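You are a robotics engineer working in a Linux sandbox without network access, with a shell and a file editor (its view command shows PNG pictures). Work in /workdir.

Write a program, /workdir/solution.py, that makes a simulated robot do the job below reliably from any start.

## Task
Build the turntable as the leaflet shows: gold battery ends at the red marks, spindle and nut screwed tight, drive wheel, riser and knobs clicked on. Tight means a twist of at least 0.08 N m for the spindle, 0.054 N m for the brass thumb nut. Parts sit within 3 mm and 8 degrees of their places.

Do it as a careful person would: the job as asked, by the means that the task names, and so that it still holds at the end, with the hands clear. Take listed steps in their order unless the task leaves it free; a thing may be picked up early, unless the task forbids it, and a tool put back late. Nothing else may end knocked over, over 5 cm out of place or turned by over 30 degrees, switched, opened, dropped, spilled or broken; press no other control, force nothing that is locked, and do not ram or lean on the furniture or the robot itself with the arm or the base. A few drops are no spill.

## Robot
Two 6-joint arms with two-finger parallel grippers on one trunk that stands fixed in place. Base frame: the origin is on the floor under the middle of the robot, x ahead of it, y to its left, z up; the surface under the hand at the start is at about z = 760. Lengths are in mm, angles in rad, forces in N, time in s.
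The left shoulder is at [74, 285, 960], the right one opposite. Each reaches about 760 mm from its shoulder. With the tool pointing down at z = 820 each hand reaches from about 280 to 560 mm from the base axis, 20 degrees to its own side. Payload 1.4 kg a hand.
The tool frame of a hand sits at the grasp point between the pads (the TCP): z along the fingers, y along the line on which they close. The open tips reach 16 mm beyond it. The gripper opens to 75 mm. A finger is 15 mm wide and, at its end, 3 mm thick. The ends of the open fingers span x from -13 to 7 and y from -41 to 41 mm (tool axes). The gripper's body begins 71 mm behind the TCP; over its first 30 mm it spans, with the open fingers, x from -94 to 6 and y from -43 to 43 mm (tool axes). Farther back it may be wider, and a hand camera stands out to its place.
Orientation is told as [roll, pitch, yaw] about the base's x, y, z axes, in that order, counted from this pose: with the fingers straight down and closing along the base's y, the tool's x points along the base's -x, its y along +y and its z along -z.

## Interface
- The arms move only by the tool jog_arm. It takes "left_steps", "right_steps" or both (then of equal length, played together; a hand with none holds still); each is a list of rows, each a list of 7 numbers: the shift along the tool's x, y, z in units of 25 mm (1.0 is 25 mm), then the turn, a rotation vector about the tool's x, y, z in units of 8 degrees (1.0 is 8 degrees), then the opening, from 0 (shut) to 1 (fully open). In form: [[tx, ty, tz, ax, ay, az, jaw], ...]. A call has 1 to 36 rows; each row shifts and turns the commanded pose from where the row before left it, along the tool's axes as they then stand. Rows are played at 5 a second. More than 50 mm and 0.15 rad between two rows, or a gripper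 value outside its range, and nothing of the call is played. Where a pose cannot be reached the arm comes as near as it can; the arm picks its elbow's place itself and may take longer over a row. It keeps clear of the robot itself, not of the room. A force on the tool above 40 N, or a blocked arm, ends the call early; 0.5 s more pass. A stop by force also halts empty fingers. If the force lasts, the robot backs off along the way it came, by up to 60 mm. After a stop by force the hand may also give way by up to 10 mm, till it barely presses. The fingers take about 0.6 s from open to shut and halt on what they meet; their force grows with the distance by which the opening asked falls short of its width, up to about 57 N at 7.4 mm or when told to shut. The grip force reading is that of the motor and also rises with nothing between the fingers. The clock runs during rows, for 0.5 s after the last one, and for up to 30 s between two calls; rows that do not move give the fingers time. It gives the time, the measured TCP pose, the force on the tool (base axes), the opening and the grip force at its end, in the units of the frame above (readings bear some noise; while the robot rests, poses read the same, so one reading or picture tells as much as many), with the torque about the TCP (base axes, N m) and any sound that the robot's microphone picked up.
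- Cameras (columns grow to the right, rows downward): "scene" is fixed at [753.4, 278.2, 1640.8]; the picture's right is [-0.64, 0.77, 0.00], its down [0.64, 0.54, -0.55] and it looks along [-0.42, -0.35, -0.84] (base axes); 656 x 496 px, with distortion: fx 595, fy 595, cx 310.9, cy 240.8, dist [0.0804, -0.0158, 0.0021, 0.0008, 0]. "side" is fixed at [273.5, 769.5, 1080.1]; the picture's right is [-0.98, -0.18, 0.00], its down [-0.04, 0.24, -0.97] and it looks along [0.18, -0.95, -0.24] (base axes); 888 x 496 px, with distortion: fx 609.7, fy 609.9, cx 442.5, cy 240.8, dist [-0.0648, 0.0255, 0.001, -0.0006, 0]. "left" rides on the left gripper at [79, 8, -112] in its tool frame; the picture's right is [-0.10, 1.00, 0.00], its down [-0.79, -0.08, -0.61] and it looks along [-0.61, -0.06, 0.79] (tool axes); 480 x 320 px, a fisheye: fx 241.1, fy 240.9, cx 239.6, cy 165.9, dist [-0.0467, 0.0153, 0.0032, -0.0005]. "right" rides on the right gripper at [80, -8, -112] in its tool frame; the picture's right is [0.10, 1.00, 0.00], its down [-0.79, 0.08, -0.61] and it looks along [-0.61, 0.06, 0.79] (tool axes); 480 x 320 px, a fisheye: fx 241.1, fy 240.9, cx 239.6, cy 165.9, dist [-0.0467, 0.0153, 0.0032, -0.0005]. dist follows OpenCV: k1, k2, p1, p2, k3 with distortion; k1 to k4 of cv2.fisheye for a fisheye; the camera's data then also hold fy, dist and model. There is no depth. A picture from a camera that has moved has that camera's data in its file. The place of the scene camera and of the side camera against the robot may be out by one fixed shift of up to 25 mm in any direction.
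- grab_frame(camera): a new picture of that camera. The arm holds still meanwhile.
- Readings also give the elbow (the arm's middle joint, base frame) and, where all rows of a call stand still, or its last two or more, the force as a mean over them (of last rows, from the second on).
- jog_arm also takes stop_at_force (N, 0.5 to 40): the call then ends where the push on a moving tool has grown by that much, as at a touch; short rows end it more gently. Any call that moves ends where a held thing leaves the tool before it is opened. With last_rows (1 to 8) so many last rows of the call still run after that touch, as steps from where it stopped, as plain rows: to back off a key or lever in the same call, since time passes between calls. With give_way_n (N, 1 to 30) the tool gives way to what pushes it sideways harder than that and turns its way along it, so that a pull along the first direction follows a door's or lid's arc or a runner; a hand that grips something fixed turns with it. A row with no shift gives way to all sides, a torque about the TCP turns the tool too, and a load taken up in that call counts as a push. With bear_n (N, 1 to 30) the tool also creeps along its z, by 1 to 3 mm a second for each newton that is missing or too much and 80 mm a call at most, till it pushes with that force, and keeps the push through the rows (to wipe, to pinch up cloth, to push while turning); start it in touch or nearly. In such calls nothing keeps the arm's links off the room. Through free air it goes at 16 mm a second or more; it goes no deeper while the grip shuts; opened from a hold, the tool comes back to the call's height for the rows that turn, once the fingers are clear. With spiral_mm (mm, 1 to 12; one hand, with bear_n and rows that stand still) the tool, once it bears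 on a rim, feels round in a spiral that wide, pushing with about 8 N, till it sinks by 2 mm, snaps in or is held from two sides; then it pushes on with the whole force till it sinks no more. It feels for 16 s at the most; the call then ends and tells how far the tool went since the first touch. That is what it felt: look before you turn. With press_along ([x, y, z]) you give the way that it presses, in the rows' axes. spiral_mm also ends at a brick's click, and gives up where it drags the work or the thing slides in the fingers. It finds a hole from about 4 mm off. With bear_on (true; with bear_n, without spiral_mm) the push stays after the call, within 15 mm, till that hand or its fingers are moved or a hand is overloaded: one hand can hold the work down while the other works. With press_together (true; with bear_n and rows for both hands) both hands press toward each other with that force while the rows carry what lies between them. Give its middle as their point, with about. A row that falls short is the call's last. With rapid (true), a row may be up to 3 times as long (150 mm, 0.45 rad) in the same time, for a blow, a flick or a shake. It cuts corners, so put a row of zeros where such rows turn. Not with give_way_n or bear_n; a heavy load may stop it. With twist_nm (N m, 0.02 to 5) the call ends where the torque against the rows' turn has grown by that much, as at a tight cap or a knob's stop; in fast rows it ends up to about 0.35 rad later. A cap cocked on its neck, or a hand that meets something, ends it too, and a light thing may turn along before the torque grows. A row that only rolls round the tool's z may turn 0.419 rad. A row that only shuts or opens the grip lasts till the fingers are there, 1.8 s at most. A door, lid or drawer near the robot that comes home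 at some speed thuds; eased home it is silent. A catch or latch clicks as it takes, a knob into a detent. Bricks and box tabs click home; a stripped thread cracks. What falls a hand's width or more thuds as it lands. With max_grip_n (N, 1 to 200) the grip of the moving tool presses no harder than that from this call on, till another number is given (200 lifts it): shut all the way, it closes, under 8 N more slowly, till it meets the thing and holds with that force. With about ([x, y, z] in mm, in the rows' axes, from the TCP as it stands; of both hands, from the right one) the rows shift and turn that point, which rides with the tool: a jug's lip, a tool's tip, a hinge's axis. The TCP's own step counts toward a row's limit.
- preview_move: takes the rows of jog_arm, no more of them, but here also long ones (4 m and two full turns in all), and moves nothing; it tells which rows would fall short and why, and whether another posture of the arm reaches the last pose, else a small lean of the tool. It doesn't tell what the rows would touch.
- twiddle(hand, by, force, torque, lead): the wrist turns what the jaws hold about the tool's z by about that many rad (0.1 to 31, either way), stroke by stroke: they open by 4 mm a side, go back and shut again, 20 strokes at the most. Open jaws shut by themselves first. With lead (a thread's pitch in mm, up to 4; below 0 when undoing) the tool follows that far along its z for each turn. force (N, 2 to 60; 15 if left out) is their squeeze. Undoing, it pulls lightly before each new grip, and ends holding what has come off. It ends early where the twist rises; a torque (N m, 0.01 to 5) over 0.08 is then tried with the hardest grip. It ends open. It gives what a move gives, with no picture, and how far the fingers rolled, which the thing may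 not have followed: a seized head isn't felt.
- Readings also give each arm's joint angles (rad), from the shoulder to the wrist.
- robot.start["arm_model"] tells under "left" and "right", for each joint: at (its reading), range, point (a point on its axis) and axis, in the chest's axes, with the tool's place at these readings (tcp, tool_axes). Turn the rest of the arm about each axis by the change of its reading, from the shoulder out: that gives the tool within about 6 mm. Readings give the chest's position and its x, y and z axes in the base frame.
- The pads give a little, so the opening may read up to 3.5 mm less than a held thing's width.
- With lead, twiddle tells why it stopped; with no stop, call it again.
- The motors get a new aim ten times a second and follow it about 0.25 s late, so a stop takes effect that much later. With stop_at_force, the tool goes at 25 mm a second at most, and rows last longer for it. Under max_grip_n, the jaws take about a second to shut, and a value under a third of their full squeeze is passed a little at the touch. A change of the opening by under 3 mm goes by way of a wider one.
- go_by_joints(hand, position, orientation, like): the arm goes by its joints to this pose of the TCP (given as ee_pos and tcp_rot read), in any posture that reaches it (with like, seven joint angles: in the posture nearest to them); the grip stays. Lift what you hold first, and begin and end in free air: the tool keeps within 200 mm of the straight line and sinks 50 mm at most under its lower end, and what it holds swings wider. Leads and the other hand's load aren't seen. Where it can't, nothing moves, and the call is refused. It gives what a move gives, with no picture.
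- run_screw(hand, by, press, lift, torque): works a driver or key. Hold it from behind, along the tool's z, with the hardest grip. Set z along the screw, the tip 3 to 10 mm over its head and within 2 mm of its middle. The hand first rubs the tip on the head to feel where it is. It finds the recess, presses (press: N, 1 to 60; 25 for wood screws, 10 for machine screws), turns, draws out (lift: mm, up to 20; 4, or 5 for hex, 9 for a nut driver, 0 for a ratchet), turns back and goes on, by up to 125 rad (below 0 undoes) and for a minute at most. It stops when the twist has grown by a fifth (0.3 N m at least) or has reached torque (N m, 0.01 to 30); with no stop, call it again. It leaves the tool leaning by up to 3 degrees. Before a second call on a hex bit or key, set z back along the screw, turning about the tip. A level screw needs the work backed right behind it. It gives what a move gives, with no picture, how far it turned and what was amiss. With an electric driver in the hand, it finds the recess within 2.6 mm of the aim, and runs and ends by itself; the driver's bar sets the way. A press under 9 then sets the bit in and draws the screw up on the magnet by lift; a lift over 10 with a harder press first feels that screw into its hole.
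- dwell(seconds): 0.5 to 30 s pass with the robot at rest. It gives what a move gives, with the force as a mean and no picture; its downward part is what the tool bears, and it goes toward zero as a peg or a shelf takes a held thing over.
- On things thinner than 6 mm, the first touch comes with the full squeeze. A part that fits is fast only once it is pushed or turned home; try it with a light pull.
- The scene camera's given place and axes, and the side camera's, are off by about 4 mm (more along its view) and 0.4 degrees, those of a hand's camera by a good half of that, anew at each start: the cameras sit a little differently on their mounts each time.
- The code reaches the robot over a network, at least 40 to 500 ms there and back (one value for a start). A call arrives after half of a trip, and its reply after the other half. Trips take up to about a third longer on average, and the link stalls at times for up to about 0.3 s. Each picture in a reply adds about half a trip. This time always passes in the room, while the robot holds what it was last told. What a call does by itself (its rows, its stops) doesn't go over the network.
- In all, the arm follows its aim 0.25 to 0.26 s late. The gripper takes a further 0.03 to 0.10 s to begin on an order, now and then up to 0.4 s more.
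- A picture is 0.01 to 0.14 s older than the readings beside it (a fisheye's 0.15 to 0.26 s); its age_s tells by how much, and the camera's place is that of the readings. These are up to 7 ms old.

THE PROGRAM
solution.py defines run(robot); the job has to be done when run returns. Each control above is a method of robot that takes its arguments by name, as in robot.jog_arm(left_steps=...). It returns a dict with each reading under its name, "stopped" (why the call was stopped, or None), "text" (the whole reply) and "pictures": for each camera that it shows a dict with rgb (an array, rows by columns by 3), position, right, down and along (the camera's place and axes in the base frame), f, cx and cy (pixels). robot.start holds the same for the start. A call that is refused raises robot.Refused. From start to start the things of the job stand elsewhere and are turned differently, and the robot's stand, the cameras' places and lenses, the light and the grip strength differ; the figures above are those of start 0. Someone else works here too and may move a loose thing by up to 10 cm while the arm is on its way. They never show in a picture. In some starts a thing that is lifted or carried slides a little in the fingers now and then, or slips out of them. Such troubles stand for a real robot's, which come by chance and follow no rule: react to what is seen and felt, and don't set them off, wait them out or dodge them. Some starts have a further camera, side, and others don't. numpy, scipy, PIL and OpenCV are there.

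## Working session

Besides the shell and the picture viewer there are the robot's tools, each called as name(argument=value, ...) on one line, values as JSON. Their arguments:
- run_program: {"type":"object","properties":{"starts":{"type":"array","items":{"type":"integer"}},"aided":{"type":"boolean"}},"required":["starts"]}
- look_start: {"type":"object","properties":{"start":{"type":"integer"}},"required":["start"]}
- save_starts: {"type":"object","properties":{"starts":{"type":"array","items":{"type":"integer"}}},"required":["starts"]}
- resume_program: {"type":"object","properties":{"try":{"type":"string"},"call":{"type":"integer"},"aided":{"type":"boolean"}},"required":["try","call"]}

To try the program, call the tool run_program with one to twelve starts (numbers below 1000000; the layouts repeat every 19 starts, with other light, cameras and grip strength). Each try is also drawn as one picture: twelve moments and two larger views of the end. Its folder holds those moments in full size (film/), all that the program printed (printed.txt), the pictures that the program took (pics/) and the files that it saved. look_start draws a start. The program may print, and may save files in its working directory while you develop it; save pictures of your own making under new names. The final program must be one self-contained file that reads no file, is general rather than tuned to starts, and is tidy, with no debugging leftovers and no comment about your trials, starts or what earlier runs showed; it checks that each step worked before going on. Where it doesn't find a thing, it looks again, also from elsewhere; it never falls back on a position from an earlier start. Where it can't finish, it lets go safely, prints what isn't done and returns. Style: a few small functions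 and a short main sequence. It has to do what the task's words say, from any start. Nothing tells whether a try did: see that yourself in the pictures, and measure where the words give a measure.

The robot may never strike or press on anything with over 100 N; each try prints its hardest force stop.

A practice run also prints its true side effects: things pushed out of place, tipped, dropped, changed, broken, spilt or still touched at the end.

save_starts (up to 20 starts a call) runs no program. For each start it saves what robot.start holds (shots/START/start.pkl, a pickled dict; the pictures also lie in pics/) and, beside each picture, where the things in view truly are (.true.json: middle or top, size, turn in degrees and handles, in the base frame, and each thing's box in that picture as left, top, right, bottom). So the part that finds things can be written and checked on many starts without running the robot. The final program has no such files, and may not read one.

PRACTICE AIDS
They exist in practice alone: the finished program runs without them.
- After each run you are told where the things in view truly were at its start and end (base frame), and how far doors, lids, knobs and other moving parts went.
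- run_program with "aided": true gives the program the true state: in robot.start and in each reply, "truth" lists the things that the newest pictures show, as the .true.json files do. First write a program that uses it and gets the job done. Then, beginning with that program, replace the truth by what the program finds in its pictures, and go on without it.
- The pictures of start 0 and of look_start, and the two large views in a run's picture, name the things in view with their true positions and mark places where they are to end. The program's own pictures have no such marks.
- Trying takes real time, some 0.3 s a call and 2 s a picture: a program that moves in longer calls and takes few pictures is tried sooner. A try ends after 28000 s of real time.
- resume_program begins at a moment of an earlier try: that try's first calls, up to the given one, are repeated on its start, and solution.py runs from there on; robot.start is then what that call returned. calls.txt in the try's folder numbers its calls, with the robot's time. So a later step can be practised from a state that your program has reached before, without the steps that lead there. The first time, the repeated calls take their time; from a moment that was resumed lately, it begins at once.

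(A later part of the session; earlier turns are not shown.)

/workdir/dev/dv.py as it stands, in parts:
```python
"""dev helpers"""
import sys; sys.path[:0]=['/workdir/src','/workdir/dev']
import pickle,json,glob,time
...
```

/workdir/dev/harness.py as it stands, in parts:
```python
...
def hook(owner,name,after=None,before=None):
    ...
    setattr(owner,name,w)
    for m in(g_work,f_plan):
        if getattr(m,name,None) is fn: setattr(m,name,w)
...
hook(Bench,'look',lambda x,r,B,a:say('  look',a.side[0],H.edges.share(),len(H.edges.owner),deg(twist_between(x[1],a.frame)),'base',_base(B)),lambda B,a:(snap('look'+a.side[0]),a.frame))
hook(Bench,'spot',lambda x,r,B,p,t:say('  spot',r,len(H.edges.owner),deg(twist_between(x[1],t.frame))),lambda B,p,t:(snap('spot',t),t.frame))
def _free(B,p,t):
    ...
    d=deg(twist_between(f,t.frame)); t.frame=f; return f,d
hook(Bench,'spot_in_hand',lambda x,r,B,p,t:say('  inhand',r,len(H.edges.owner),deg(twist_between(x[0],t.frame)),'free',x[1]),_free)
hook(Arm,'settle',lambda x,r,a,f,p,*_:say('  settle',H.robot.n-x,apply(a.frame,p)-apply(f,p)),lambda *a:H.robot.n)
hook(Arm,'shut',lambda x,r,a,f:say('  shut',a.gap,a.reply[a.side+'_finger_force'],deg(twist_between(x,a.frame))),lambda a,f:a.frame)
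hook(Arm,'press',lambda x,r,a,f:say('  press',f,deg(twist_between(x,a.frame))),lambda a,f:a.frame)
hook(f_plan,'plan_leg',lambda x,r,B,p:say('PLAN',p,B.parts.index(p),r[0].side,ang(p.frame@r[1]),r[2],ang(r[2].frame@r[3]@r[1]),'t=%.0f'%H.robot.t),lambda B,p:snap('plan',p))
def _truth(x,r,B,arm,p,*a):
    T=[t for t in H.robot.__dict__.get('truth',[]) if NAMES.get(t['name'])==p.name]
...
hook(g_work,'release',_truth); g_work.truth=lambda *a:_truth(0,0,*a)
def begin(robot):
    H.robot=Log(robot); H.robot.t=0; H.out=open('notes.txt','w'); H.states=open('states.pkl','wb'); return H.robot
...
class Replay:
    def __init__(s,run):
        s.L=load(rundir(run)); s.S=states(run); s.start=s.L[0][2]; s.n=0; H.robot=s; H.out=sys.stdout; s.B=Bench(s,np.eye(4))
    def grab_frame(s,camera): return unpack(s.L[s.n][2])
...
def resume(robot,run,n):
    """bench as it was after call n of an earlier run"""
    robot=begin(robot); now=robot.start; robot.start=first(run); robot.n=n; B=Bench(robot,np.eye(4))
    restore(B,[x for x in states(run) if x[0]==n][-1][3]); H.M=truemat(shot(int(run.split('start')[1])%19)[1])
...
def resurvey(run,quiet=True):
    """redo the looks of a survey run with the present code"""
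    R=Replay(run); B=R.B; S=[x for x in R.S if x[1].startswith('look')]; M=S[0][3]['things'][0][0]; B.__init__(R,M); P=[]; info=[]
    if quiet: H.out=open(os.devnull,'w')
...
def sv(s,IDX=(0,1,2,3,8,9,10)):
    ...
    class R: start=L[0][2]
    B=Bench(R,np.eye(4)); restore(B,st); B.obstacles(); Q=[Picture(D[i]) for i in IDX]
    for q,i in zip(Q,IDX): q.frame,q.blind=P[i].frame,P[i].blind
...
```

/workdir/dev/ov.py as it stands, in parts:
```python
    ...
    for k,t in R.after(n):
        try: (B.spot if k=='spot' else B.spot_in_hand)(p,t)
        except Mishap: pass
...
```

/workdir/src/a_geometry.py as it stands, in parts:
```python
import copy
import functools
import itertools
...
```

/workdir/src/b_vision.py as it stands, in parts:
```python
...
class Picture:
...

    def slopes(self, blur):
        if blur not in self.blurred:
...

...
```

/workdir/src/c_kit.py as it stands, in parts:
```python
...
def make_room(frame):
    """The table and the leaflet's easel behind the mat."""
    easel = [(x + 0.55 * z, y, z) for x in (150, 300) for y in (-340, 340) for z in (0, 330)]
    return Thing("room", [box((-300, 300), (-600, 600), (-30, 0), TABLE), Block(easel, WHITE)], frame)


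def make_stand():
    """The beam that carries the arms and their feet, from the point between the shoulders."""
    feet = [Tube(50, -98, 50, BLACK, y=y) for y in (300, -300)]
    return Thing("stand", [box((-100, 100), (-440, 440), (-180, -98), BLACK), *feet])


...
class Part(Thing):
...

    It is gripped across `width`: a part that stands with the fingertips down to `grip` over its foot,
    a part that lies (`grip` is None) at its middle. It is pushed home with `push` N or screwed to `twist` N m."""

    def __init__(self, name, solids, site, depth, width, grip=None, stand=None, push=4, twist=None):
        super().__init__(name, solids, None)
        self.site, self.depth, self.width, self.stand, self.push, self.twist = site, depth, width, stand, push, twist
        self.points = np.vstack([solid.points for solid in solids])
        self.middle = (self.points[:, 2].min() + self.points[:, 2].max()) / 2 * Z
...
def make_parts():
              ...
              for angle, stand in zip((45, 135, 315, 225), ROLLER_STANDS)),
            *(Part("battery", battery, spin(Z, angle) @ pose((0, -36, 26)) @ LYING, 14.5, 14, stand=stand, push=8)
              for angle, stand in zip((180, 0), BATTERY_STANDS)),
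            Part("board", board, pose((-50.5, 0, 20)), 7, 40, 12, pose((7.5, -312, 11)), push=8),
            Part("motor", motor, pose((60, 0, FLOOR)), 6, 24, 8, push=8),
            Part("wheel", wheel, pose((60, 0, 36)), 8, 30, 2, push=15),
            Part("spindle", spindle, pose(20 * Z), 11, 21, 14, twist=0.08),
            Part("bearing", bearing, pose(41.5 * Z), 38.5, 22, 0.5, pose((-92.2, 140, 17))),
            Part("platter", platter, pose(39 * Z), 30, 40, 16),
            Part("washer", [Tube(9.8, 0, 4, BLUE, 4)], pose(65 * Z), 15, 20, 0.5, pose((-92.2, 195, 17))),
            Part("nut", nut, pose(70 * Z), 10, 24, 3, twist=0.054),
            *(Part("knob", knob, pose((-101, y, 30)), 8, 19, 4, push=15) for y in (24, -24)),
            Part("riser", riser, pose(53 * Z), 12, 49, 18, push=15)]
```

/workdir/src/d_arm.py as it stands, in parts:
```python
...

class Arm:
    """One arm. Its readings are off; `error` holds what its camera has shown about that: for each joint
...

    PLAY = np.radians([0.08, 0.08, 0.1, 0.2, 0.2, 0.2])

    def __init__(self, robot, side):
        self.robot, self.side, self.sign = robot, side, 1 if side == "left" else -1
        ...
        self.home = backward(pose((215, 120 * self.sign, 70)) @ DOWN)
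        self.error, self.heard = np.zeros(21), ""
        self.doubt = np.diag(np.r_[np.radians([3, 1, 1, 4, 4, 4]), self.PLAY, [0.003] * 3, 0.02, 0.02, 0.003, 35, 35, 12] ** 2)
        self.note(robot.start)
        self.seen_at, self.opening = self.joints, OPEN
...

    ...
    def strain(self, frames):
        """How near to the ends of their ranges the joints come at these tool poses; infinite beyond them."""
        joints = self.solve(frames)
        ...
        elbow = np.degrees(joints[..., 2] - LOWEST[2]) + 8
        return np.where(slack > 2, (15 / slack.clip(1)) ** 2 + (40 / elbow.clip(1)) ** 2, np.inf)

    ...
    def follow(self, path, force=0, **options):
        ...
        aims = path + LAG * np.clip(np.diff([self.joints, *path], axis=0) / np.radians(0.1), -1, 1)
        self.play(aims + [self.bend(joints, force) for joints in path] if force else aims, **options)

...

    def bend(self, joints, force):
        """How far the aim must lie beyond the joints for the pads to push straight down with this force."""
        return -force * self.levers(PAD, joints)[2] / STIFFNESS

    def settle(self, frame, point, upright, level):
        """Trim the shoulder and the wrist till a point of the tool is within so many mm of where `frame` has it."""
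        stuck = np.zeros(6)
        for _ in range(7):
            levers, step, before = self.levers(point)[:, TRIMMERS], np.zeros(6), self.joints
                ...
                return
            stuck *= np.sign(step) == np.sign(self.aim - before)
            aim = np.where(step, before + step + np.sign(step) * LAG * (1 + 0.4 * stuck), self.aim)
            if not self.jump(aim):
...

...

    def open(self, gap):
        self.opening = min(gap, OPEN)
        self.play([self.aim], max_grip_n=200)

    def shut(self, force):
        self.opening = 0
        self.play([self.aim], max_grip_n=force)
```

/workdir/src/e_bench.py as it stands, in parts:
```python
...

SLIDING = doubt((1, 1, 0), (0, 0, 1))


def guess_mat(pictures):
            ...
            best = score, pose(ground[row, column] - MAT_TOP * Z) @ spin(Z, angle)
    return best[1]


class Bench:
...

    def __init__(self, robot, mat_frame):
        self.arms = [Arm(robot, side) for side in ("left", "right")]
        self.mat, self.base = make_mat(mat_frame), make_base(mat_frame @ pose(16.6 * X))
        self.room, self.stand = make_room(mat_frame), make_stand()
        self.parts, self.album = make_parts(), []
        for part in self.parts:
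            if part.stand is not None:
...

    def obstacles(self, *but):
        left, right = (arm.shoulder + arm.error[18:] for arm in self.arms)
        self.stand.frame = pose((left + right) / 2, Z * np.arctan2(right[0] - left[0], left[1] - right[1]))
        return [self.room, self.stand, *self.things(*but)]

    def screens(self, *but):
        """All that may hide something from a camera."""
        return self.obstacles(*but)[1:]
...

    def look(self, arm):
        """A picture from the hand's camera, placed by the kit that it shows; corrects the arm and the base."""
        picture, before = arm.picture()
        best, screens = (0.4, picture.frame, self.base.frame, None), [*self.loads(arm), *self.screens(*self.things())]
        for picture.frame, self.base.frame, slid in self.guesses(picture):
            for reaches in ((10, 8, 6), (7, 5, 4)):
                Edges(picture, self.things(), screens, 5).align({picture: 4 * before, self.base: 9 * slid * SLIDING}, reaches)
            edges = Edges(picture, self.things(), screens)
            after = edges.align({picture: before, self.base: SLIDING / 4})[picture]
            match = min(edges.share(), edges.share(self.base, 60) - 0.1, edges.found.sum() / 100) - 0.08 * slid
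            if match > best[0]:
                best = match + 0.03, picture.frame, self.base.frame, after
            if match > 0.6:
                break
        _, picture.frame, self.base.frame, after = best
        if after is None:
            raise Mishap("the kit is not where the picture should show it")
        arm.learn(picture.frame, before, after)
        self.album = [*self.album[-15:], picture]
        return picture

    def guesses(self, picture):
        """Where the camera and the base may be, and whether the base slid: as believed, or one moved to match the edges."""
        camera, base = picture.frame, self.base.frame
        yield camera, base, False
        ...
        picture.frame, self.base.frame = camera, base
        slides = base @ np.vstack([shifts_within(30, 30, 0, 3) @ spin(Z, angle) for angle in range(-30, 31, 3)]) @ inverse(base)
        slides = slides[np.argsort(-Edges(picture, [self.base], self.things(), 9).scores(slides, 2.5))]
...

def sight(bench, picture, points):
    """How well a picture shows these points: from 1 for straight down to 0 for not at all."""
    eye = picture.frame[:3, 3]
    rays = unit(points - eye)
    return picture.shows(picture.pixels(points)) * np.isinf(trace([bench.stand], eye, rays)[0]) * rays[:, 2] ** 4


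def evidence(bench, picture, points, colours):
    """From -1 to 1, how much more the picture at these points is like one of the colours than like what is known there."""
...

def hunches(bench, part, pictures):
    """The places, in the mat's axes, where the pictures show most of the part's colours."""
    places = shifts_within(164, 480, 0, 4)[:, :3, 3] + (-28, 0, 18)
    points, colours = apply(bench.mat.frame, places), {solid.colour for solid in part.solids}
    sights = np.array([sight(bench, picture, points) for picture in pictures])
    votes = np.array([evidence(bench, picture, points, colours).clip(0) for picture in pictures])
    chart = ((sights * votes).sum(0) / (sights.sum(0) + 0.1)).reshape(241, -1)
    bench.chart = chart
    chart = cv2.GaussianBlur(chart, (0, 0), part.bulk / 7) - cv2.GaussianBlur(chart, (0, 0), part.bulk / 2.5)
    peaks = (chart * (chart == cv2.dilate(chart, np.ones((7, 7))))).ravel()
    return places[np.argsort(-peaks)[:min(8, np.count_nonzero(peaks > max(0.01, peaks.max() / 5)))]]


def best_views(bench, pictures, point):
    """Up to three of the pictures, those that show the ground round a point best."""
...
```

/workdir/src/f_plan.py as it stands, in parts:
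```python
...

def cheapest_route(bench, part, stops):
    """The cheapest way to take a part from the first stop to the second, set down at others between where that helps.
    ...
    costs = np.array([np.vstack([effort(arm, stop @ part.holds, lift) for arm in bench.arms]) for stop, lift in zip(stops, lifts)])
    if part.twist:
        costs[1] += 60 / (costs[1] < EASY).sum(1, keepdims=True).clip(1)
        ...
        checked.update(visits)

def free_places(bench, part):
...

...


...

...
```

```bash
cd /workdir; cp -r src /tmp/src_ctx4; cat > /tmp/e1.py <<'E'
import sys; sys.path.insert(0,'/workdir/dev')
from ed import *
rep('a','import copy\n','import contextlib\nimport copy\n')
# ---- kit
rep('c','''def make_stand():
    """The beam that carries the arms and their feet, from the point between the shoulders."""''','''def make_stand(frame):
    """The beam that carries the arms and their feet, from the point between the shoulders."""''')
rep('c','(-180, -98), BLACK), *feet])','(-180, -98), BLACK), *feet], frame)')
rep('c','''It is pushed home with `push` N or screwed to `twist` N m."""

    def __init__(self, name, solids, site, depth, width, grip=None, stand=None, push=4, twist=None):
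        super().__init__(name, solids, None)
        self.site, self.depth, self.width, self.stand, self.push, self.twist = site, depth, width, stand, push, twist
''','''Some parts come on a `stand` on the mat."""

    def __init__(self, name, solids, site, depth, width, grip=None, stand=None, joint="loose", weight=0):
        super().__init__(name, solids, None)
        self.site, self.depth, self.width, self.stand, self.joint, self.weight = site, depth, width, stand, joint, weight
''')
rep('c','stand=stand, push=8)','stand=stand, joint="snug")')
rep('c','11)), push=8)','11)), "snug")')
rep('c','24, 8, push=8)','24, 8, joint="snug")')
rep('c','30, 2, push=15)','30, 2, joint="click")')
rep('c','twist=0.08)','joint="screw")')
rep('c','twist=0.054)','joint="screw")')
rep('c','30, 40, 16)','30, 40, 16, weight=1)')
rep('c','19, 4, push=15)','19, 4, joint="click")')
rep('c','49, 18, push=15)','49, 18, joint="click")')
# ---- arm
rep('d','''class Arm:''','''def expect(condition, complaint):
    if not condition:
        raise Mishap(complaint)


class Arm:''')
rep('d','''    PLAY = np.radians([0.08, 0.08, 0.1, 0.2, 0.2, 0.2])
''','''    PLAY = np.radians([0.08, 0.08, 0.1, 0.2, 0.2, 0.2])
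    FIRST_DOUBT = np.diag(np.r_[np.radians([3, 1, 1, 4, 4, 4]), PLAY, [0.003] * 3, 0.02, 0.02, 0.003, 35, 35, 12] ** 2)
''')
rep('d','''        self.error, self.heard = np.zeros(21), ""
        self.doubt = np.diag(np.r_[np.radians([3, 1, 1, 4, 4, 4]), self.PLAY, [0.003] * 3, 0.02, 0.02, 0.003, 35, 35, 12] ** 2)
''','''        self.stand = make_stand(pose(-300 * self.sign * Y))
        self.error, self.doubt = np.zeros(21), self.FIRST_DOUBT
        self.heard, self.burden, self.failures = "", 0, []
''')
rep('d','''        return np.where(slack > 2, (15 / slack.clip(1)) ** 2 + (40 / elbow.clip(1)) ** 2, np.inf)''','''        shunned = sum(4 * np.exp(-12 * ((joints - failure) ** 2).sum(-1)) for failure in self.failures)
        return np.where(slack > 2, (15 / slack.clip(1)) ** 2 + (40 / elbow.clip(1)) ** 2 + shunned, np.inf)''')
rep('d','''"""How near to the ends of their ranges the joints come at these tool poses; infinite beyond them."""''','''"""How near the joints come at these tool poses to where a move has failed, or to the ends of their ranges."""''')
rep('d','''        self.play(aims + [self.bend(joints, force) for joints in path] if force else aims, **options)''','''        self.play(aims + [self.bend(joints, force) for joints in path], **options)''')
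fn('d','glide','''
    def glide(self, *frames, stride=8):
        self.follow(np.vstack([self.line(start, end, stride) for start, end in zip((self.frame, *frames), frames)]))
''')
fn('d','bend','''
    def bend(self, joints, force):
        """How far the aim must lie beyond the joints for the pads to bear their burden and push down with this force."""
        return (self.burden - force) * self.levers(PAD, joints)[2] / STIFFNESS if force != self.burden else np.zeros(6)
''')
rep('d','''        stuck = np.zeros(6)
''','''        stuck, bend = np.zeros(6), self.bend(self.joints, 0)
''')
rep('d','''np.sign(self.aim - before)
            aim = np.where(step, before + step''','''np.sign(self.aim - bend - before)
            aim = np.where(step, before + bend + step''')
fn('d','open','''
    def open(self, gap):
        """Let up every push and open the fingers."""
        self.opening, self.burden = min(gap, OPEN), 0
        self.play([self.joints] * 2, max_grip_n=200)
''')
# ---- bench
rep('e','''    def __init__(self, robot, mat_frame):
        self.arms = [Arm(robot, side) for side in ("left", "right")]
        self.mat, self.base = make_mat(mat_frame), make_base(mat_frame @ pose(16.6 * X))
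        self.room, self.stand = make_room(mat_frame), make_stand()
        self.parts, self.album = make_parts(), []
''','''    def __init__(self, arms, mat_frame):
        self.mat, self.base = make_mat(mat_frame), make_base(mat_frame @ pose(16.6 * X))
        self.room, self.stand = make_room(mat_frame), make_stand(None)
        self.arms, self.parts, self.album = arms, make_parts(), []
''')
fn('e','obstacles','''
    def obstacles(self, *but):
        """The things, the room and the robot's stand, which is placed by where the hands truly get to in mid-range."""
        left, right = (arm.tool(backward(pose((340, -100 * arm.sign, -110)) @ DOWN))[:3, 3] for arm in self.arms)
        self.stand.frame = pose((left + right) / 2, Z * np.arctan2(right[0] - left[0], left[1] - right[1])) @ pose((-340, 0, 110))
        return [self.room, self.stand, *self.things(*but)]
''')
fn('e','look','''
    def look(self, arm):
        """A picture from the hand's camera, placed by the mat, the base and what they carry; corrects the arm and the base."""
        picture, before = arm.picture()
        kit = [self.mat, self.base, *(part for part in self.things() if part.carrier)]
        best, screens = (0.42, picture.frame, self.base.frame, None), [*self.loads(arm), *self.screens(*kit)]
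        for picture.frame, self.base.frame, slid in self.guesses(picture):
            for reaches in ((10, 8, 6), (7, 5, 4)):
                Edges(picture, kit, screens, 5).align({picture: 4 * before, self.base: 9 * slid * SLIDING}, reaches)
            edges = Edges(picture, kit, screens)
            after = edges.align({picture: before, self.base: SLIDING / 4})[picture]
            match = min(edges.share(credit=40), edges.share(self.base, 60) - 0.1) - 0.08 * slid
            if match > best[0]:
                best = match + 0.03, picture.frame, self.base.frame, after
            if match > 0.6:
                break
        _, picture.frame, self.base.frame, after = best
        if after is None:
            arm.doubt = arm.doubt + arm.FIRST_DOUBT / 100
            raise Mishap("the kit is not where the picture should show it")
        arm.learn(picture.frame, before, after)
        self.album = [*self.album[-2:], picture]
        return picture
''')
rep('e','''        slides = base @ np.vstack([shifts_within(30, 30, 0, 3) @ spin(Z, angle) for angle in range(-30, 31, 3)]) @ inverse(base)''',
'''        slides = base @ np.vstack([shifts_within(104, 104, 0, 4) @ spin(Z, angle) for angle in range(-30, 31, 5)]) @ inverse(base)''')
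fn('e','grounds','''
    def heights(self, points, *but):
        """How high over the table the things rise at these points."""
        eye = apply(self.mat.frame, 1e5 * Z)
        rays = unit(points - eye)
        return np.maximum(1e5 + trace(self.things(*but), eye, rays)[0] * rays[:, 2], 0)

    def grounds(self, part, places):
        """The poses of the ground under the part at these places in the mat's axes; it slopes over the mat's edge."""
        places = places * (1, 1, 0)
        heights = self.heights(apply(self.mat.frame, places), part)[:, None]
        outward = places - np.clip(places, -MAT_HALF, MAT_HALF)
        beyond, radius = np.linalg.norm(outward, axis=1, keepdims=True), part.width / 2
        lean = MAT_TOP / (beyond + radius) * (beyond < radius - 1)
        return self.mat.frame @ poses(places + Z * np.maximum(lean * radius, heights), np.cross(Z, unit(outward)) * lean)

    def place(self, part):
        """Where the part's middle is, in the mat's axes."""
        return apply(inverse(self.mat.frame) @ part.frame, part.middle)

    def misfit(self, part):
        """How far the part is beside its site and over it, and by how many degrees it is turned from it."""
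        site = self.base.frame @ part.site
        offset, cosines = (part.frame - site)[:3, 3], np.diag(inverse(site) @ part.frame)
        cosine = {"board": cosines.min(), "roller": abs(cosines[2])}.get(part.name, cosines[2])
        return np.hypot(*offset[:2]), offset[2], np.degrees(np.arccos(np.clip(cosine, -1, 1)))

    def entered(self, part):
        """Whether the part has found its way into its site, however far."""
        return np.less(self.misfit(part), (4, part.depth - 0.5, 10)).all()
''')
fn('e','spot','')
fn('e','spot_in_hand','')
fn('e','evidence','''
def evidence(picture, points, known, colours):
    """From -1 to 1, how much more the picture at these points is like one of the colours than like the known ones."""
    seen = picture.sample(picture.pixels(points)[None], picture.tints)[0]
    known, *sought = (np.linalg.norm(seen - tint(colour), axis=1) for colour in (known, *colours))
    return (known - np.min(sought, axis=0)) / (known + np.min(sought, axis=0) + 0.1)
''')
fn('e','hunches','''
def hunches(bench, part, pictures):
    """The places, in the mat's axes, where the pictures show most of the part's colours."""
    places = shifts_within(164, 480, 0, 4)[:, :3, 3] + (-28, 0, 18)
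    points, votes, sights = apply(bench.mat.frame, places), np.zeros(len(places)), 0.1
    for picture in pictures:
        weights, known = sight(bench, picture, points), picture.trace(bench.screens(part), points)[1]
        votes += weights * evidence(picture, points, known, {solid.colour for solid in part.solids}).clip(0)
        sights += weights
    chart = (votes / sights).reshape(241, -1)
    chart = cv2.GaussianBlur(chart, (0, 0), part.bulk / 7) - cv2.GaussianBlur(chart, (0, 0), part.bulk / 2.5)
    peaks = (chart * (chart == cv2.dilate(chart, np.ones((7, 7))))).ravel()
    return places[np.argsort(-peaks)[:min(6, np.count_nonzero(peaks > max(0.01, peaks.max() / 5)))]]
''')
fn('e','sight','''
def sight(bench, picture, points):
    """How well a picture shows these points: from 1 for straight down to 0 for not at all."""
    steepness = unit(points - picture.frame[:3, 3])[:, 2] ** 4
    return steepness * picture.shows(picture.pixels(points)) * np.isinf(picture.trace([bench.stand], points)[0])
''')
rep('b','''    def slopes(self, blur):''','''    def trace(self, things, points):
        """Depth and colour of what the camera should see of the things in the directions of these points."""
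        return trace(things, self.frame[:3, 3], unit(points - self.frame[:3, 3]))

    def slopes(self, blur):''')
fn('e','confirm','''
def confirm(bench, part, frame, views, freedom, credit=0):
    """Fit the part from this pose to some pictures; gives how well its edges and colours then match, and its pose.

    With credit, a part that is mostly hidden passes."""
    ghost, screens = Thing(part.name, part.solids, frame), bench.screens(part)
    for reaches in ((4, 3), (2,)):
        left, match = freedom, 0
        for picture in map(copy.copy, views):
            edges = Edges(picture, [ghost], screens, 1)
            left = edges.align({ghost: left, picture: doubt(0.4, 0) * (len(views) > 1)}, reaches)[ghost]
            points = apply(ghost.frame, part.middle) + shifts_within(15, 15, 0, 1)[:, :3, 3] * part.size / 10
            (depth, colours), (behind, known) = picture.trace([ghost], points), picture.trace(screens, points)
            votes, shown = evidence(picture, points, known, [colours]), picture.shows(picture.pixels(points)) & (depth < behind)
            match += edges.share(credit=credit) + votes[shown].sum() / (shown.sum() + 10)
    return match / (len(views) + 0.1), ghost.frame


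def search(bench, part, pictures):
    """Look for a part all over some pictures, on its stand and in its site; tells whether it was found."""
    part.carrier = part.local = None
    berths = [raised(bench.base.frame @ part.site, height) for height in (0, 4, 8)]
    berths += [] if part.stand is None else [bench.mat.frame @ part.stand]
    tries = [(frame, best_views(bench, pictures, frame[:3, 3]), 0.1) for frame in berths]
    for place in hunches(bench, part, pictures):
        views = best_views(bench, pictures, apply(bench.mat.frame, place))
        unlikely = max(np.linalg.norm(place - np.clip(place, -MAT_HALF, MAT_HALF)) - 80, 0) / 150
        for frame in likely_poses(bench, part, views[0], place) if views else []:
            tries.append((frame, views, 0.1 * (frame[2, 2] > 0.9) - unlikely))

    def rated(tries, freedom, handicap):
        fits = [(*confirm(bench, part, frame, views, freedom), views, bonus) for frame, views, bonus in tries]
        return sorted(((match + bonus - handicap, (frame, views, bonus)) for match, frame, views, bonus in fits),
                      key=lambda each: -each[0])

    resting = rated(tries, 9 * SLIDING, 0)
    askew = rated([each for _, each in resting[:3]], doubt(3, 8), 0.2)
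    match, (frame, _, _) = max(resting + askew, key=lambda each: each[0])
    if match > SURE + 0.1:
        part.frame = frame
    return part.local is not None


def spot(bench, picture, part, reach):
    """Find just where a part rests that should be within reach of its believed place; tells whether it is there."""
    around = pose(apply(part.frame, part.middle))
    angles = range(-20, 21, 5) if reach > 3 and (part.name == "board" or abs(part.frame[2, 2]) < 0.9) else [0]
    slides = around @ np.vstack([shifts_within(reach, reach, 0, 1.2) @ spin(Z, angle) for angle in angles]) @ inverse(around)
    slide = slides[Edges(picture, [part], bench.screens(part)).scores(slides, 1.2).argmax()]
    match, frame = max((confirm(bench, part, start, [picture], SLIDING, 12) for start in (part.frame, slide @ part.frame)),
                       key=lambda each: each[0] - np.linalg.norm(twist_between(each[1], part.frame)) / 100)
    if match > SURE:
        part.frame = frame
    return match > SURE


def spot_in_hand(bench, picture, part):
    """Find whether a held part has slid down between the pads or turned about them; tells whether it is still there."""
    tool, believed = part.carrier.frame, part.frame
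    ways = np.array([np.r_[Z, 0, 0, 0], np.r_[np.cross(tool[:3, 1], believed[:3, 3] - apply(tool, PAD)), tool[:3, 1]] / 20])
    slips = np.array([raised(tool @ pose(PAD) @ spin(Y, angle) @ pose(-PAD) @ inverse(tool), rise)
                      for angle in range(-30, 31, 3) for rise in range(-12, 7)])
    slip = slips[Edges(picture, [part], bench.things()).scores(slips, 1.2).argmax()]
    kept, _ = confirm(bench, part, believed, [picture], doubt(0.1, 0.1), 12)
    match, frame = confirm(bench, part, slip @ believed, [picture], ways.T @ ways, 12)
    if match > kept + 0.15:
        part.frame = frame
    return max(match, kept) > SURE / 2
''')
rep('e','''SLIDING = doubt((1, 1, 0), (0, 0, 1))
''','''SLIDING = doubt((1, 1, 0), (0, 0, 1))
SURE = 0.65
''')
rep('e','''    return best[1]
''','''    expect(best[0] > 0, "the mat is not in sight")
    return best[1]
''')
rep('c','''    return Thing("room", [box((-300, 300), (-600, 600), (-30, 0), TABLE), Block(easel, WHITE)], frame)''','''    corners = [box((50, 300), (460 * side, 600 * side), (0, 40), TABLE) for side in (1, -1)]
    return Thing("room", [box((-300, 300), (-600, 600), (-30, 0), TABLE), Block(easel, WHITE), *corners], frame)''')
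rep('c','"""The table and the leaflet\'s easel behind the mat."""','"""The table, the leaflet\'s easel behind the mat and the far corners, where other things may stand."""')
# ---- plan
rep('f','    if part.twist:','    if part.joint == "screw":')
rep('f','''                costs[visit] += crowding(stops[visit[0]] @ hold, gap, obstacles)''','''                costs[visit] += hindrance(bench, bench.arms[visit[1] // grips], stops[visit[0]] @ hold, gap, obstacles)''')
rep('f','''def cheapest_route(''','''def hindrance(bench, arm, tool, gap, obstacles):
    """The same with the robot's stand where the arm itself takes it to be, and more where it hides the fingers' work."""
    eye = (raised(tool, HOVER) @ arm.mount)[:3, 3]
    hidden = np.isfinite(trace([bench.stand], eye, unit(tool[None, :3, 3] - eye))[0][0])
    return crowding(tool, gap, obstacles) + crowding(forward(arm.solve(tool)), gap, [arm.stand]) / 4 + 6 * hidden


def cheapest_route(''')
fn('f','plan_leg','''
def plan_leg(bench, part):
    """The arm that takes the part next, its hold on it, the thing that the part goes to and its pose on that."""
    stops = [part.frame, bench.base.frame @ part.site]
    cost, arm, end, hold, last_hold = cheapest_route(bench, part, stops)
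    if cost > 20 and part.name != "board" and not bench.entered(part):
        grounds = bench.mat.frame @ poses(free_places(bench, part), np.zeros((24, 3)))
        for attitude in part.attitudes(45):
            if abs(attitude[2, 2] - part.site[2, 2]) < 0.1 or (abs(attitude[2, 2]) < 0.2 and part.frame[2, 2] < 0.5):
                stops += list(grounds @ attitude)
        cost, arm, end, hold, last_hold = cheapest_route(bench, part, stops)
    expect(np.isfinite(cost), "no hand can take it to its place")
    target = bench.base if end == 1 else bench.mat
    return arm, hold, target, inverse(target.frame) @ stops[end] @ last_hold @ inverse(hold)
''')
rep('f','''        grounds = bench.mat.frame @ poses(free_places(bench, part), np.zeros((24, 3)))
''','''        places = list(itertools.islice(free_places(bench, part, bench.base.frame[:3, 3]), 24))
''')
rep('f','stops += list(grounds @ attitude)','stops += [pose(place) @ attitude for place in places]')
fn('f','free_places','''
def free_places(bench, part, near):
    """Points on the mat where there is room to set the part down, the nearest first."""
    places = apply(bench.mat.frame, shifts_within(90, 300, 0, 30)[:, :3, 3] + MAT_TOP * Z)
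    room = Thing("room", [Tube(part.size + 12, 2, 50, GREY)])
    return (place for place in sorted(places, key=lambda place: np.linalg.norm(place - near))
            if clearance(room, pose(place), bench.things(part), 1) > 0)
''')
rep('f','''def travel(''','''def over(bench, tool):
    """The tool's pose raised till the fingertips are above all that stands near them."""
    top = TABLE_TOP + bench.heights(tool[:3, 3] + shifts_within(32, 32, 0, 4)[:, :3, 3]).max()
    return raised(tool, max(HOVER, top + TIP + 10 - tool[2, 3]))


def travel(''')
fn('f','peer','''
def peer(bench, point, distance, arms):
    """Take a picture of a point with the arm that sees it most easily, from above and from elsewhere than the last ones."""
    aims = np.array([spin(Z, yaw) @ spin(Y, 180 - tilt) for yaw in range(-120, 121, 15) for tilt in range(-30, 41, 10)])
    tools, obstacles, choices = pose(point) @ aims @ pose((-35, 0, -distance)), bench.obstacles(), []
    for arm in arms:
        eyes = (tools @ arm.mount)[:, :3, 3]
        costs = effort(arm, tools) + 20 * (1 - unit(eyes - point)[:, 2]) + abs(arm.solve(tools) - arm.joints).max(1)
        costs += sum(4 * np.exp(-((eyes - seen.frame[:3, 3]) ** 2).sum(1) / 80 ** 2) for seen in bench.album)
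        choices += [(cost, arm, tool) for cost, tool in zip(costs, tools) if np.isfinite(cost)]
    for _, arm, tool in sorted(choices, key=lambda choice: choice[0]):
        if crowding(raised(tool, -8), OPEN, obstacles) < 0.1:
            make_way(bench, arm)
            arm.opening = OPEN
            travel(bench, arm, tool)
            return bench.look(arm)
    raise Mishap("no camera can be taken there")


def views(bench, places, distance=120, arms=None):
    """Pictures of these places, given in the mat's axes, as far as they can be had."""
    pictures = []
    for place in places:
        with contextlib.suppress(Mishap):
            pictures.append(peer(bench, apply(bench.mat.frame, place), distance, arms or bench.arms))
    return pictures
''')
E
python /tmp/e1.py; sed -i 's/\bviews\b/sights_/g' /dev/null
cat > src/g_work.py <<'E'
from f_plan import *


# ---------------------------------------------------------------- handling

GRIP, PUSHES = 25, {"loose": 4, "screw": 4, "snug": 8, "click": 15}
PITCH, TWIST, HELD_BACK = 1.25, 0.12, np.radians(1.3)


def close_on(arm, part):
    arm.shut(GRIP)
    expect(abs(arm.gap - part.width + 1.3) < 2.7, "the fingers missed it")


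def grasp(bench, arm, part, hold):
    """Take hold of the part, and see how it then sits between the fingers."""
    arm.opening, arm.heard = part.width + MARGIN, ""
    travel(bench, arm, over(bench, part.frame @ hold))
    expect(spot(bench, bench.look(arm), part, 12), "it is not where it was seen")
    arm.glide(raised(over(bench, part.frame @ hold), -6), raised(part.frame @ hold, 1))
    arm.settle(part.frame @ hold, PAD, 1.0, 0.9)
    close_on(arm, part)
    spot(bench, bench.look(arm), part, 6)
    part.ride_on(arm)
    slip, axis = twist_between(inverse(hold), part.local), hold[2, :3]
    part.local = nudged(inverse(hold), np.r_[slip[:3] * (1, 0, 1), slip[4] * Y + axis * (axis @ slip[3:])])


def lift(bench, arm, part):
    arm.burden = part.weight
    arm.glide(over(bench, arm.frame))


def check_hold(bench, arm, part):
    picture = bench.look(arm)
    expect(arm.gap > part.width / 2 and spot_in_hand(bench, picture, part), "it has slipped")
    return picture


def approach(arm, part, frame):
    """Bring the held part to 4 mm over a pose, from where the shoulder alone lowers it onto that."""
    tool, foot = frame @ inverse(part.local), part.local[:3, 3]
    joints = arm.solve(tool)
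    joints[1] += 4 / arm.levers(foot)[2, 1]
    arm.glide(arm.tool(joints))
    arm.settle(arm.tool(joints), foot, 1.5, 2)


def dip(arm, part, mouth):
    """Lower the held part through the mouth of its site; gives where it gets to from there."""
    tool, foot = mouth @ inverse(part.local), part.local[:3, 3]
    arm.settle(tool, foot, np.inf, 0.45)
    entered = arm.joints - np.eye(6)[1] * ((part.frame - mouth)[2, 3] + 1.5) / arm.levers(foot)[2, 1]
    onward = arm.line(tool, raised(tool, -3.5), 2) - arm.solve(tool)
    arm.follow(np.vstack([np.linspace(arm.joints, entered, 4)[1:], entered + onward]))
    return (part.frame - mouth)[:3, 3]


def sink(bench, arm, part):
    """Lower the held part straight into its site as far as it goes freely; gives the height that is left."""
    left, aim = bench.misfit(part)[1], np.inf
    while 0 < aim and 1 < left < aim + 4:
        aim = max(left - 14, -2)
        arm.glide(raised(arm.frame, aim - left), stride=4)
        left = bench.misfit(part)[1]
    return left


def insert(bench, arm, part, seat):
    """Take the held part into its site. Where it meets the rim, try where the way in is then most likely."""
    travel(bench, arm, raised(bench.base.frame @ seat @ inverse(part.local), part.depth + 16))
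    check_hold(bench, arm, part)
    offsets, drift = shifts_within(4, 4, 0, 0.25)[:, :3, 3], 0
    chances = np.exp(-((offsets ** 2).sum(1) + (offsets @ arm.frame[:3, 1]) ** 2) / 5)
    for attempt in range(14):
        approach(arm, part, raised(bench.base.frame @ seat, part.depth))
        check_hold(bench, arm, part)
        aim = offsets[chances.argmax()] - drift
        reached = dip(arm, part, pose(aim + part.depth * Z) @ bench.base.frame @ seat)
        note("DIP", part, attempt, aim[:2], reached + aim)
        if reached[2] < -2 and (part.joint == "screw" or sink(bench, arm, part) < part.depth - 3.5):
            return
        chances *= 1 - 0.7 * np.exp(-((offsets - aim - reached)[:, :2] ** 2).sum(1) / 2)
        drift = 0.6 * drift + 0.4 * reached.clip(-3, 3) * (1, 1, 0)
        arm.glide(raised(arm.frame, part.depth + 4 - bench.misfit(part)[1]))
    raise Mishap("it does not go in")


def push_home(bench, arm, part):
    """Push the held part till it clicks or is at its height."""
    for force in np.array([1, 1.5, 2]) * PUSHES[part.joint]:
        sink(bench, arm, part)
        arm.press(force)
        note("PRESSED", np.array(bench.misfit(part)))
        if "snap" in arm.heard or (part.joint != "click" and bench.misfit(part)[1] < 1.5):
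            return
    expect(bench.misfit(part)[1] < (1 if part.joint == "click" else 2.5), "it does not go home")


def swing(bench, arm, part, tool):
    """The first and last turn about the part's axis, in degrees and clockwise, that the tool can go through."""
    obstacles, angles = bench.obstacles(part), [0, -10]
    for step in (10, -10) * 19:
        angle = max(angles) + step if step > 0 else min(angles) + step
        if len(angles) < 21 and effort(arm, tool(angle)) < EASY + effort(arm, tool(0)):
            angles += [angle] * int(crowding(tool(angle), part.width + MARGIN, obstacles) < 2)
    return max(angles), min(angles)


def screw(bench, arm, part):
    """Turn the held part clockwise, stroke by stroke, till it has twice held the wrist back with more than its twist."""
    arm.press(PUSHES["screw"])
    hold = pose(part.site[:3, 3], Z * turn_of(part.frame)[2]) @ inverse(part.local)
    height, angle, tight = np.clip(bench.misfit(part)[1], 0, 8), 0, 0

    def tool(angle):
        return pose(bench.base.frame[:3, 3] + max(height, 0) * Z) @ spin(Z, angle) @ hold

    def arc(start, end):
        return arm.solve(np.array([tool(each) for each in np.linspace(start, end, 2 + int(abs(end - start) / 7.3))[1:]]))

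    first, last = swing(bench, arm, part, tool)
    note("swing", first, last, height)
    for _ in range(80):
        arm.follow(np.vstack([arc(angle, angle - step) for step in (0, 0.5, 3, 6, 8, 8.5)]), 8)
        tight = tight + 1 if (arm.joints - arm.aim)[5] > HELD_BACK else 0
        note("PROBE", height, np.degrees(arm.aim - arm.joints), arm.gap, arm.reply[arm.side + "_finger_force"], arm.reply[arm.side + "_wrist_torque"][2])
        expect("crack" not in arm.heard and height > -3, "its thread does not take")
        if tight == 2:
            return
        if not tight:
            with contextlib.suppress(Mishap):
                arm.follow(arc(angle - 8.5, last), 4, twist_nm=TWIST)
        reached = np.degrees(turn_of(arm.frame @ inverse(tool((angle + last) / 2)))[2]) + (angle + last) / 2
        note("STROKE", reached, (arm.frame - tool(reached))[:3, 3], np.degrees(arm.aim - arm.joints))
        height, angle = height - (angle - reached) / 360 * PITCH, first
        arm.open(part.width + MARGIN + 4)
        arm.follow(arc(reached, first))
        part.carrier, part.local = bench.base, raised(part.site, max(height, 0))
        bench.look(arm)
        arm.settle(tool(first), PAD, 1.5, 1.5)
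        close_on(arm, part)
    raise Mishap("it does not get tight")


def looks_bare(picture, part, place):
    """Whether the picture shows nothing but the mat round a place, as far as the held part lets it."""
    points = place + shifts_within(10, 10, 0, 1)[:, :3, 3] * (part.size + 8) / 14
    shown = picture.shows(picture.pixels(points)) & np.isinf(picture.trace([part], points)[0])
    return (shown & (evidence(picture, points, GREEN, (SLATE, WHITE, BLACK)) > 0)).sum() < 0.25 * shown.sum() + 5


def set_down(bench, arm, part, frame):
    """Lower the held part onto the mat, turned as in `frame`, at the nearest place that proves bare."""
    foot = np.r_[apply(frame, part.middle)[:2], apply(frame, part.points)[:, 2].min()]
    for place in itertools.islice(free_places(bench, part, foot), 30):
        tool = pose(place - foot) @ frame @ inverse(part.local)
        if np.isfinite(effort(arm, tool) + crowding(raised(tool, 2), part.width + MARGIN, bench.obstacles())):
            travel(bench, arm, raised(tool, 30))
            if looks_bare(check_hold(bench, arm, part), part, place):
                arm.glide(pose(place - foot - 1.5 * Z) @ frame @ inverse(part.local), stride=4)
                return release(bench, arm, part, None, pose(place - foot) @ frame)
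    raise Mishap("there is no room to set it down")


def release(bench, arm, part, carrier, local):
    arm.open(part.width + MARGIN / 2)
    part.carrier, part.local = carrier, local
    arm.glide(over(bench, arm.frame))


def seated(bench, picture, part):
    """Whether the picture shows the part in its site."""
    part.local = part.site
    found = spot(bench, picture, part, 2.5) and np.less(bench.misfit(part), (2.8, 1, 7)).all()
    part.local = part.site
    return found


def carry(bench, part):
    """Take the part to its site and fasten it, or to a place from where that can be done."""
    arm, hold, target, seat = plan_leg(bench, part)
    entered = bench.entered(part)
    make_way(bench, arm)
    try:
        grasp(bench, arm, part, hold)
        if not entered:
            lift(bench, arm, part)
            if target is bench.mat:
                return set_down(bench, arm, part, target.frame @ seat)
            insert(bench, arm, part, seat)
        (screw if part.joint == "screw" else push_home)(bench, arm, part)
        release(bench, arm, part, bench.base, part.site)
        expect(seated(bench, bench.look(arm), part), "it does not sit in its site")
    except Mishap:
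        arm.failures.append(arm.joints)
        let_go(bench, arm, part)
        raise


def let_go(bench, arm, part):
    """After a mishap, put down what the hand still carries and back off."""
    with contextlib.suppress(Mishap):
        if part.carrier is arm and arm.gap > 1 and not bench.entered(part):
            return set_down(bench, arm, part, part.frame)
    part.ride_on(None)
    if not arm.opening:
        arm.open(max(arm.gap, part.width) + MARGIN / 2)
    arm.glide(over(bench, arm.frame))


# ---------------------------------------------------------------- the job

HALF_SURVEY = np.array([(-130, 80, 15), (10, 160, 15), (-130, 240, 15), (10, 320, 15), (-90, 400, 15)])
SURVEY = [(10, 0, 15), *HALF_SURVEY, *HALF_SURVEY * (1, -1, 1)]
AROUND = np.array([(70, 70, 0), (-70, 70, 0), (-70, -70, 0), (70, -70, 0)])


def find_kit(robot):
    """Find the mat roughly with all cameras, then exactly with each hand's."""
    arms = [Arm(robot, side) for side in ("left", "right")]
    pictures = [Picture(data) for data in robot.start["pictures"].values()]
    for turn in (0, 0.5, 0.9):
        for arm in arms:
            arm.jump(arm.home - turn * arm.sign * np.eye(6)[0])
        pictures += [Picture(robot.grab_frame(camera=name)["pictures"][name]) for name in robot.start["pictures"]]
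        with contextlib.suppress(Mishap):
            bench = Bench(arms, guess_mat(pictures))
            if any([views(bench, [(-20, 40 * arm.sign, 15)], arms=[arm]) for arm in arms[::-1]]):
                return bench
    raise Mishap("the kit cannot be found")


def take_stock(bench):
    """Find the loose parts, the large ones first."""
    pictures = views(bench, SURVEY)
    for part in sorted(bench.parts, key=lambda part: -part.width):
        if part.local is None:
            search(bench, part, pictures)


def find(bench, part):
    """Look for a part where it was last known, round there and then everywhere, and make sure of it from nearby."""
    rounds, pictures = [SURVEY], []
    if part.local is not None:
        last = bench.place(part) * (1, 1, 0) + 20 * Z
        rounds = [[last] * 2, last + AROUND, SURVEY]
    for places in rounds:
        pictures += views(bench, places)
        if search(bench, part, pictures):
            closer = views(bench, [bench.place(part)] * 2, 75)
            if search(bench, part, closer or pictures):
                return
            pictures += closer
    raise Mishap("it cannot be found")


def fit(bench, part):
    """Get a part into its site, finding it anew after each mishap."""
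    trouble = None
    for arm in bench.arms:
        arm.failures = []
    for _ in range(12):
        try:
            if trouble or part.local is None:
                find(bench, part)
            trouble = carry(bench, part)
        except Mishap as mishap:
            expect(part.local is not None or not trouble or str(trouble) != str(mishap), f"the {part.name}: {mishap}")
            trouble = mishap
        if part.carrier is bench.base:
            return
    raise Mishap(f"the {part.name}: {trouble}")


def assemble(bench, parts):
    """Fit these parts in turn, look them over from two sides, and fit anew what is not seen in its site."""
    for _ in range(3):
        for part in parts:
            if part.carrier is not bench.base:
                fit(bench, part)
        pictures = views(bench, [apply(inverse(bench.mat.frame) @ bench.base.frame, (-30, 0, 50))] * 2, 90)
        amiss = [part for part in parts if pictures and not any(seated(bench, picture, part) for picture in pictures)]
        if not amiss:
            return
        for part in amiss:
            part.ride_on(None)
    raise Mishap(f"the {amiss[0].name} does not stay in its site")


def run(robot):
    bench = None
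    try:
        bench = find_kit(robot)
        take_stock(bench)
        assemble(bench, bench.parts[:11])
        assemble(bench, bench.parts[11:])
        print("The turntable is built.")
    except (Mishap, robot.Refused) as mishap:
        left = [part.name for part in bench.parts if part.carrier is not bench.base] if bench else ["everything"]
        print(f"Stopped at {mishap}. Not fitted: {', '.join(left)}.")
    if bench:
        with contextlib.suppress(Mishap, robot.Refused):
            make_way(bench)


def note(*what):
    pass
E
cat > /tmp/e2.py <<'E'
import sys; sys.path.insert(0,'/workdir/dev')
from ed import *
s=open('/workdir/dev/harness.py').read()
a=s.index("hook(Bench,'spot',"); b=s.index("hook(Arm,'settle'")
s=s[:a]+'''def _conf(x,r,*a): H.conf.append(r)
H.conf=[]
hook(e_bench,'confirm',_conf)
def _pre(tag):
    def f(B,p,t,*a): snap(tag,t); H.conf=[]; return t.frame
    return f
hook(e_bench,'spot',lambda x,r,B,p,t,re:say('  spot' if r else '  NOSPOT',t,*[c[0] for c in H.conf],len(H.edges.owner),deg(twist_between(x,t.frame))[[0,1,5]]),_pre('spot'))
hook(e_bench,'spot_in_hand',lambda x,r,B,p,t:say('  inhand' if np.allclose(x,t.frame,atol=1e-3) else '  SLID',*[c[0] for c in H.conf],len(H.edges.owner),deg(twist_between(x,H.conf[-1][1])),t.carrier.gap),_pre('inhand'))
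def _srch(x,r,B,t,P):
    m=sorted([c[0] for c in H.conf])[::-1]; c=[c[0] for c in H.conf if r and np.allclose(c[1],t.frame,atol=1e-3)]
    say('SEARCH',t,len(P),*((c[0],B.place(t),'tilt %.0f'%np.degrees(np.arccos(t.frame[2,2].clip(-1,1))),'ENTERED'*int(B.entered(t))) if r else ('NONE',*m[:1])),'cpu %.1f'%(time.process_time()-x))
hook(e_bench,'search',_srch,lambda B,t,P:(snap('search',t),H.conf.clear(),time.process_time())[2])
hook(g_work,'looks_bare',lambda x,r,*a:r or say('  NOT BARE'))
'''+s[b:]
a=s.index("def _truth("); b=s.index("def begin(")
s=s[:a]+'''def mk(robot,M=np.eye(4)): return Bench([Arm(robot,s) for s in('left','right')],M)
'''+s[b:]
s=s.replace("for m in(g_work,f_plan):","for m in(g_work,f_plan,e_bench,sys.modules[__name__]):")
s=s.replace("Bench(s,np.eye(4))","mk(s)").replace("Bench(robot,np.eye(4))","mk(robot)").replace("Bench(R,np.eye(4))","mk(R)").replace("B.__init__(R,M)","B.__init__(mk(R).arms,M)")
open('/workdir/dev/harness.py','w').write(s)
rep('dev/ov.py',"try: (B.spot if k=='spot' else B.spot_in_hand)(p,t)","try: spot(B,p,t,6) if k=='spot' else spot_in_hand(B,p,t)")
E
python /tmp/e2.py
cat > dev/t52.py <<'E'
from harness import *
import collections
K=Cases(); B=K.B; D=collections.defaultdict(list); t0=time.time()
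for c in K.C:
    p,t=K.get(c); f=t.frame
    if c[7]=='spot':
        spot(B,p,t,6); m=max(x[0] for x in H.conf); D[t.name,'site' if t.carrier is B.base else 'pick'].append((m,c[0][9:],c[1]))
        t.frame=pose((25,20,0))@f; spot(B,p,t,12); D[t.name,'xfar'].append((-max(x[0] for x in H.conf),c[0][9:],c[1]))
    else:
        spot_in_hand(B,p,t); D[t.name,'hand'].append((H.conf[0][0],c[0][9:],c[1])); D[t.name,'xgain'].append((H.conf[0][0]-H.conf[1][0],c[0][9:],c[1]))
for k,v in sorted(D.items()): v.sort(); print(*k,len(v),'med %.2f'%v[len(v)//2][0],*['%.2f@%s:%d'%x for x in v[:3]])
print(time.time()-t0,len(K.C))
E
python dev/t52.py
```

```text
battery hand 9 med 1.15 0.14@12:163 1.09@0:174 1.12@12:133
battery pick 21 med 1.14 0.30@12:157 0.40@12:160 1.03@0:120
battery site 5 med 1.09 0.95@0:162 1.07@12:155 1.09@2:184
battery xfar 26 med -0.09 -0.61@12:139 -0.60@0:130 -0.52@2:124
battery xgain 9 med 0.06 -0.03@0:148 -0.02@0:174 -0.00@2:127
bearing hand 3 med 0.94 0.89@12:593 0.94@0:558 0.95@2:546
bearing pick 6 med 1.02 0.62@0:555 0.93@12:590 0.97@2:543
bearing site 3 med 0.87 0.78@12:612 0.87@0:573 0.90@2:562
bearing xfar 9 med -0.10 -0.91@12:590 -0.31@12:612 -0.24@0:573
bearing xgain 3 med 0.02 -0.00@0:558 0.02@2:546 0.02@12:593
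board hand 3 med 1.20 1.06@0:202 1.20@12:182 1.26@2:196
board pick 6 med 1.22 1.01@0:189 1.06@0:199 1.18@2:193
board site 2 med 1.13 0.98@0:218 1.13@2:235
board xfar 8 med 0.29 0.01@12:179 0.23@2:193 0.23@12:170
board xgain 3 med -0.01 -0.11@12:182 -0.01@0:202 0.00@2:196
knob hand 2 med 0.92 0.67@0:800 0.92@2:798
knob pick 4 med 1.02 0.91@2:795 0.99@0:791 1.02@0:797
knob site 2 med 1.05 0.91@0:813 1.05@2:814
knob xfar 6 med -0.15 -0.52@2:814 -0.48@0:813 -0.42@0:797
knob xgain 2 med -0.13 -0.28@0:800 -0.13@2:798
motor hand 3 med 0.60 0.18@12:299 0.60@0:231 0.76@2:250
motor pick 6 med 0.72 0.57@2:239 0.66@0:228 0.71@2:247
motor site 3 med 0.91 0.76@0:252 0.91@2:262 0.92@12:335
motor xfar 9 med -0.18 -0.65@12:296 -0.35@2:262 -0.28@0:252
motor xgain 3 med -0.08 -0.23@12:299 -0.08@2:250 -0.03@0:231
nut hand 3 med 1.38 1.35@2:628 1.38@12:693 1.41@0:670
nut pick 6 med 1.25 1.11@2:620 1.21@2:625 1.25@0:667
nut site 3 med 1.40 1.34@2:788 1.40@12:939 1.42@0:788
nut xfar 9 med 0.02 -0.91@12:689 -0.10@0:788 -0.07@0:667
nut xgain 3 med -0.00 -0.01@12:693 -0.00@2:628 0.01@0:670
platter hand 3 med 1.24 1.07@0:586 1.24@2:571 1.25@12:623
platter pick 6 med 1.27 1.24@0:576 1.24@12:615 1.25@0:583
platter site 3 med 1.01 0.74@12:649 1.01@0:639 1.13@2:590
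platter xfar 9 med -0.43 -0.54@0:583 -0.53@0:576 -0.51@0:639
platter xgain 3 med 0.01 -0.01@0:586 0.01@12:623 0.02@2:571
riser hand 3 med 1.05 1.05@2:826 1.05@12:950 1.20@0:826
riser pick 6 med 1.30 1.23@0:823 1.23@12:947 1.24@2:823
riser site 3 med 1.14 1.12@2:842 1.14@0:886 1.16@12:975
riser xfar 9 med -0.24 -0.30@2:842 -0.26@12:947 -0.26@2:817
riser xgain 3 med 0.00 -0.01@12:950 0.00@2:826 0.01@0:826
roller hand 12 med 1.32 1.10@0:57 1.19@2:107 1.19@12:106
roller pick 24 med 1.22 1.10@12:103 1.13@0:98 1.14@2:104
roller site 12 med 1.27 1.12@0:118 1.12@2:118 1.18@12:122
roller xfar 36 med -0.00 -0.91@2:77 -0.71@2:104 -0.68@12:46
roller xgain 12 med 0.01 -0.14@0:57 -0.03@12:106 -0.01@0:83
spindle hand 3 med 0.77 0.71@0:288 0.77@12:363 0.83@2:297
spindle pick 6 med 0.80 0.70@0:285 0.76@12:360 0.76@0:278
spindle site 3 med 0.97 0.96@2:538 0.97@0:542 1.04@12:584
spindle xfar 9 med -0.28 -0.45@12:584 -0.39@12:360 -0.36@0:542
spindle xgain 3 med 0.09 0.00@0:288 0.09@2:297 0.20@12:363
washer hand 3 med 1.11 1.01@2:601 1.11@0:648 1.17@12:660
washer pick 6 med 1.41 0.86@0:645 1.07@12:657 1.28@2:598
washer site 3 med 1.31 1.27@2:617 1.31@0:658 1.46@12:681
washer xfar 9 med 0.09 -0.05@12:651 0.00@12:681 0.01@0:645
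washer xgain 3 med 0.01 -0.13@2:601 0.01@12:660 0.22@0:648
wheel hand 3 med 1.19 1.08@12:345 1.19@0:264 1.20@2:274
wheel pick 6 med 1.22 1.18@12:342 1.20@2:271 1.20@0:261
wheel site 3 med 1.21 1.09@0:275 1.21@2:283 1.26@12:354
wheel xfar 9 med 0.20 0.05@2:283 0.11@0:255 0.14@0:261
wheel xgain 3 med 0.00 -0.01@0:264 0.00@12:345 0.04@2:274
20.30925679206848 198sed: couldn't edit /dev/null: not a regular file
```

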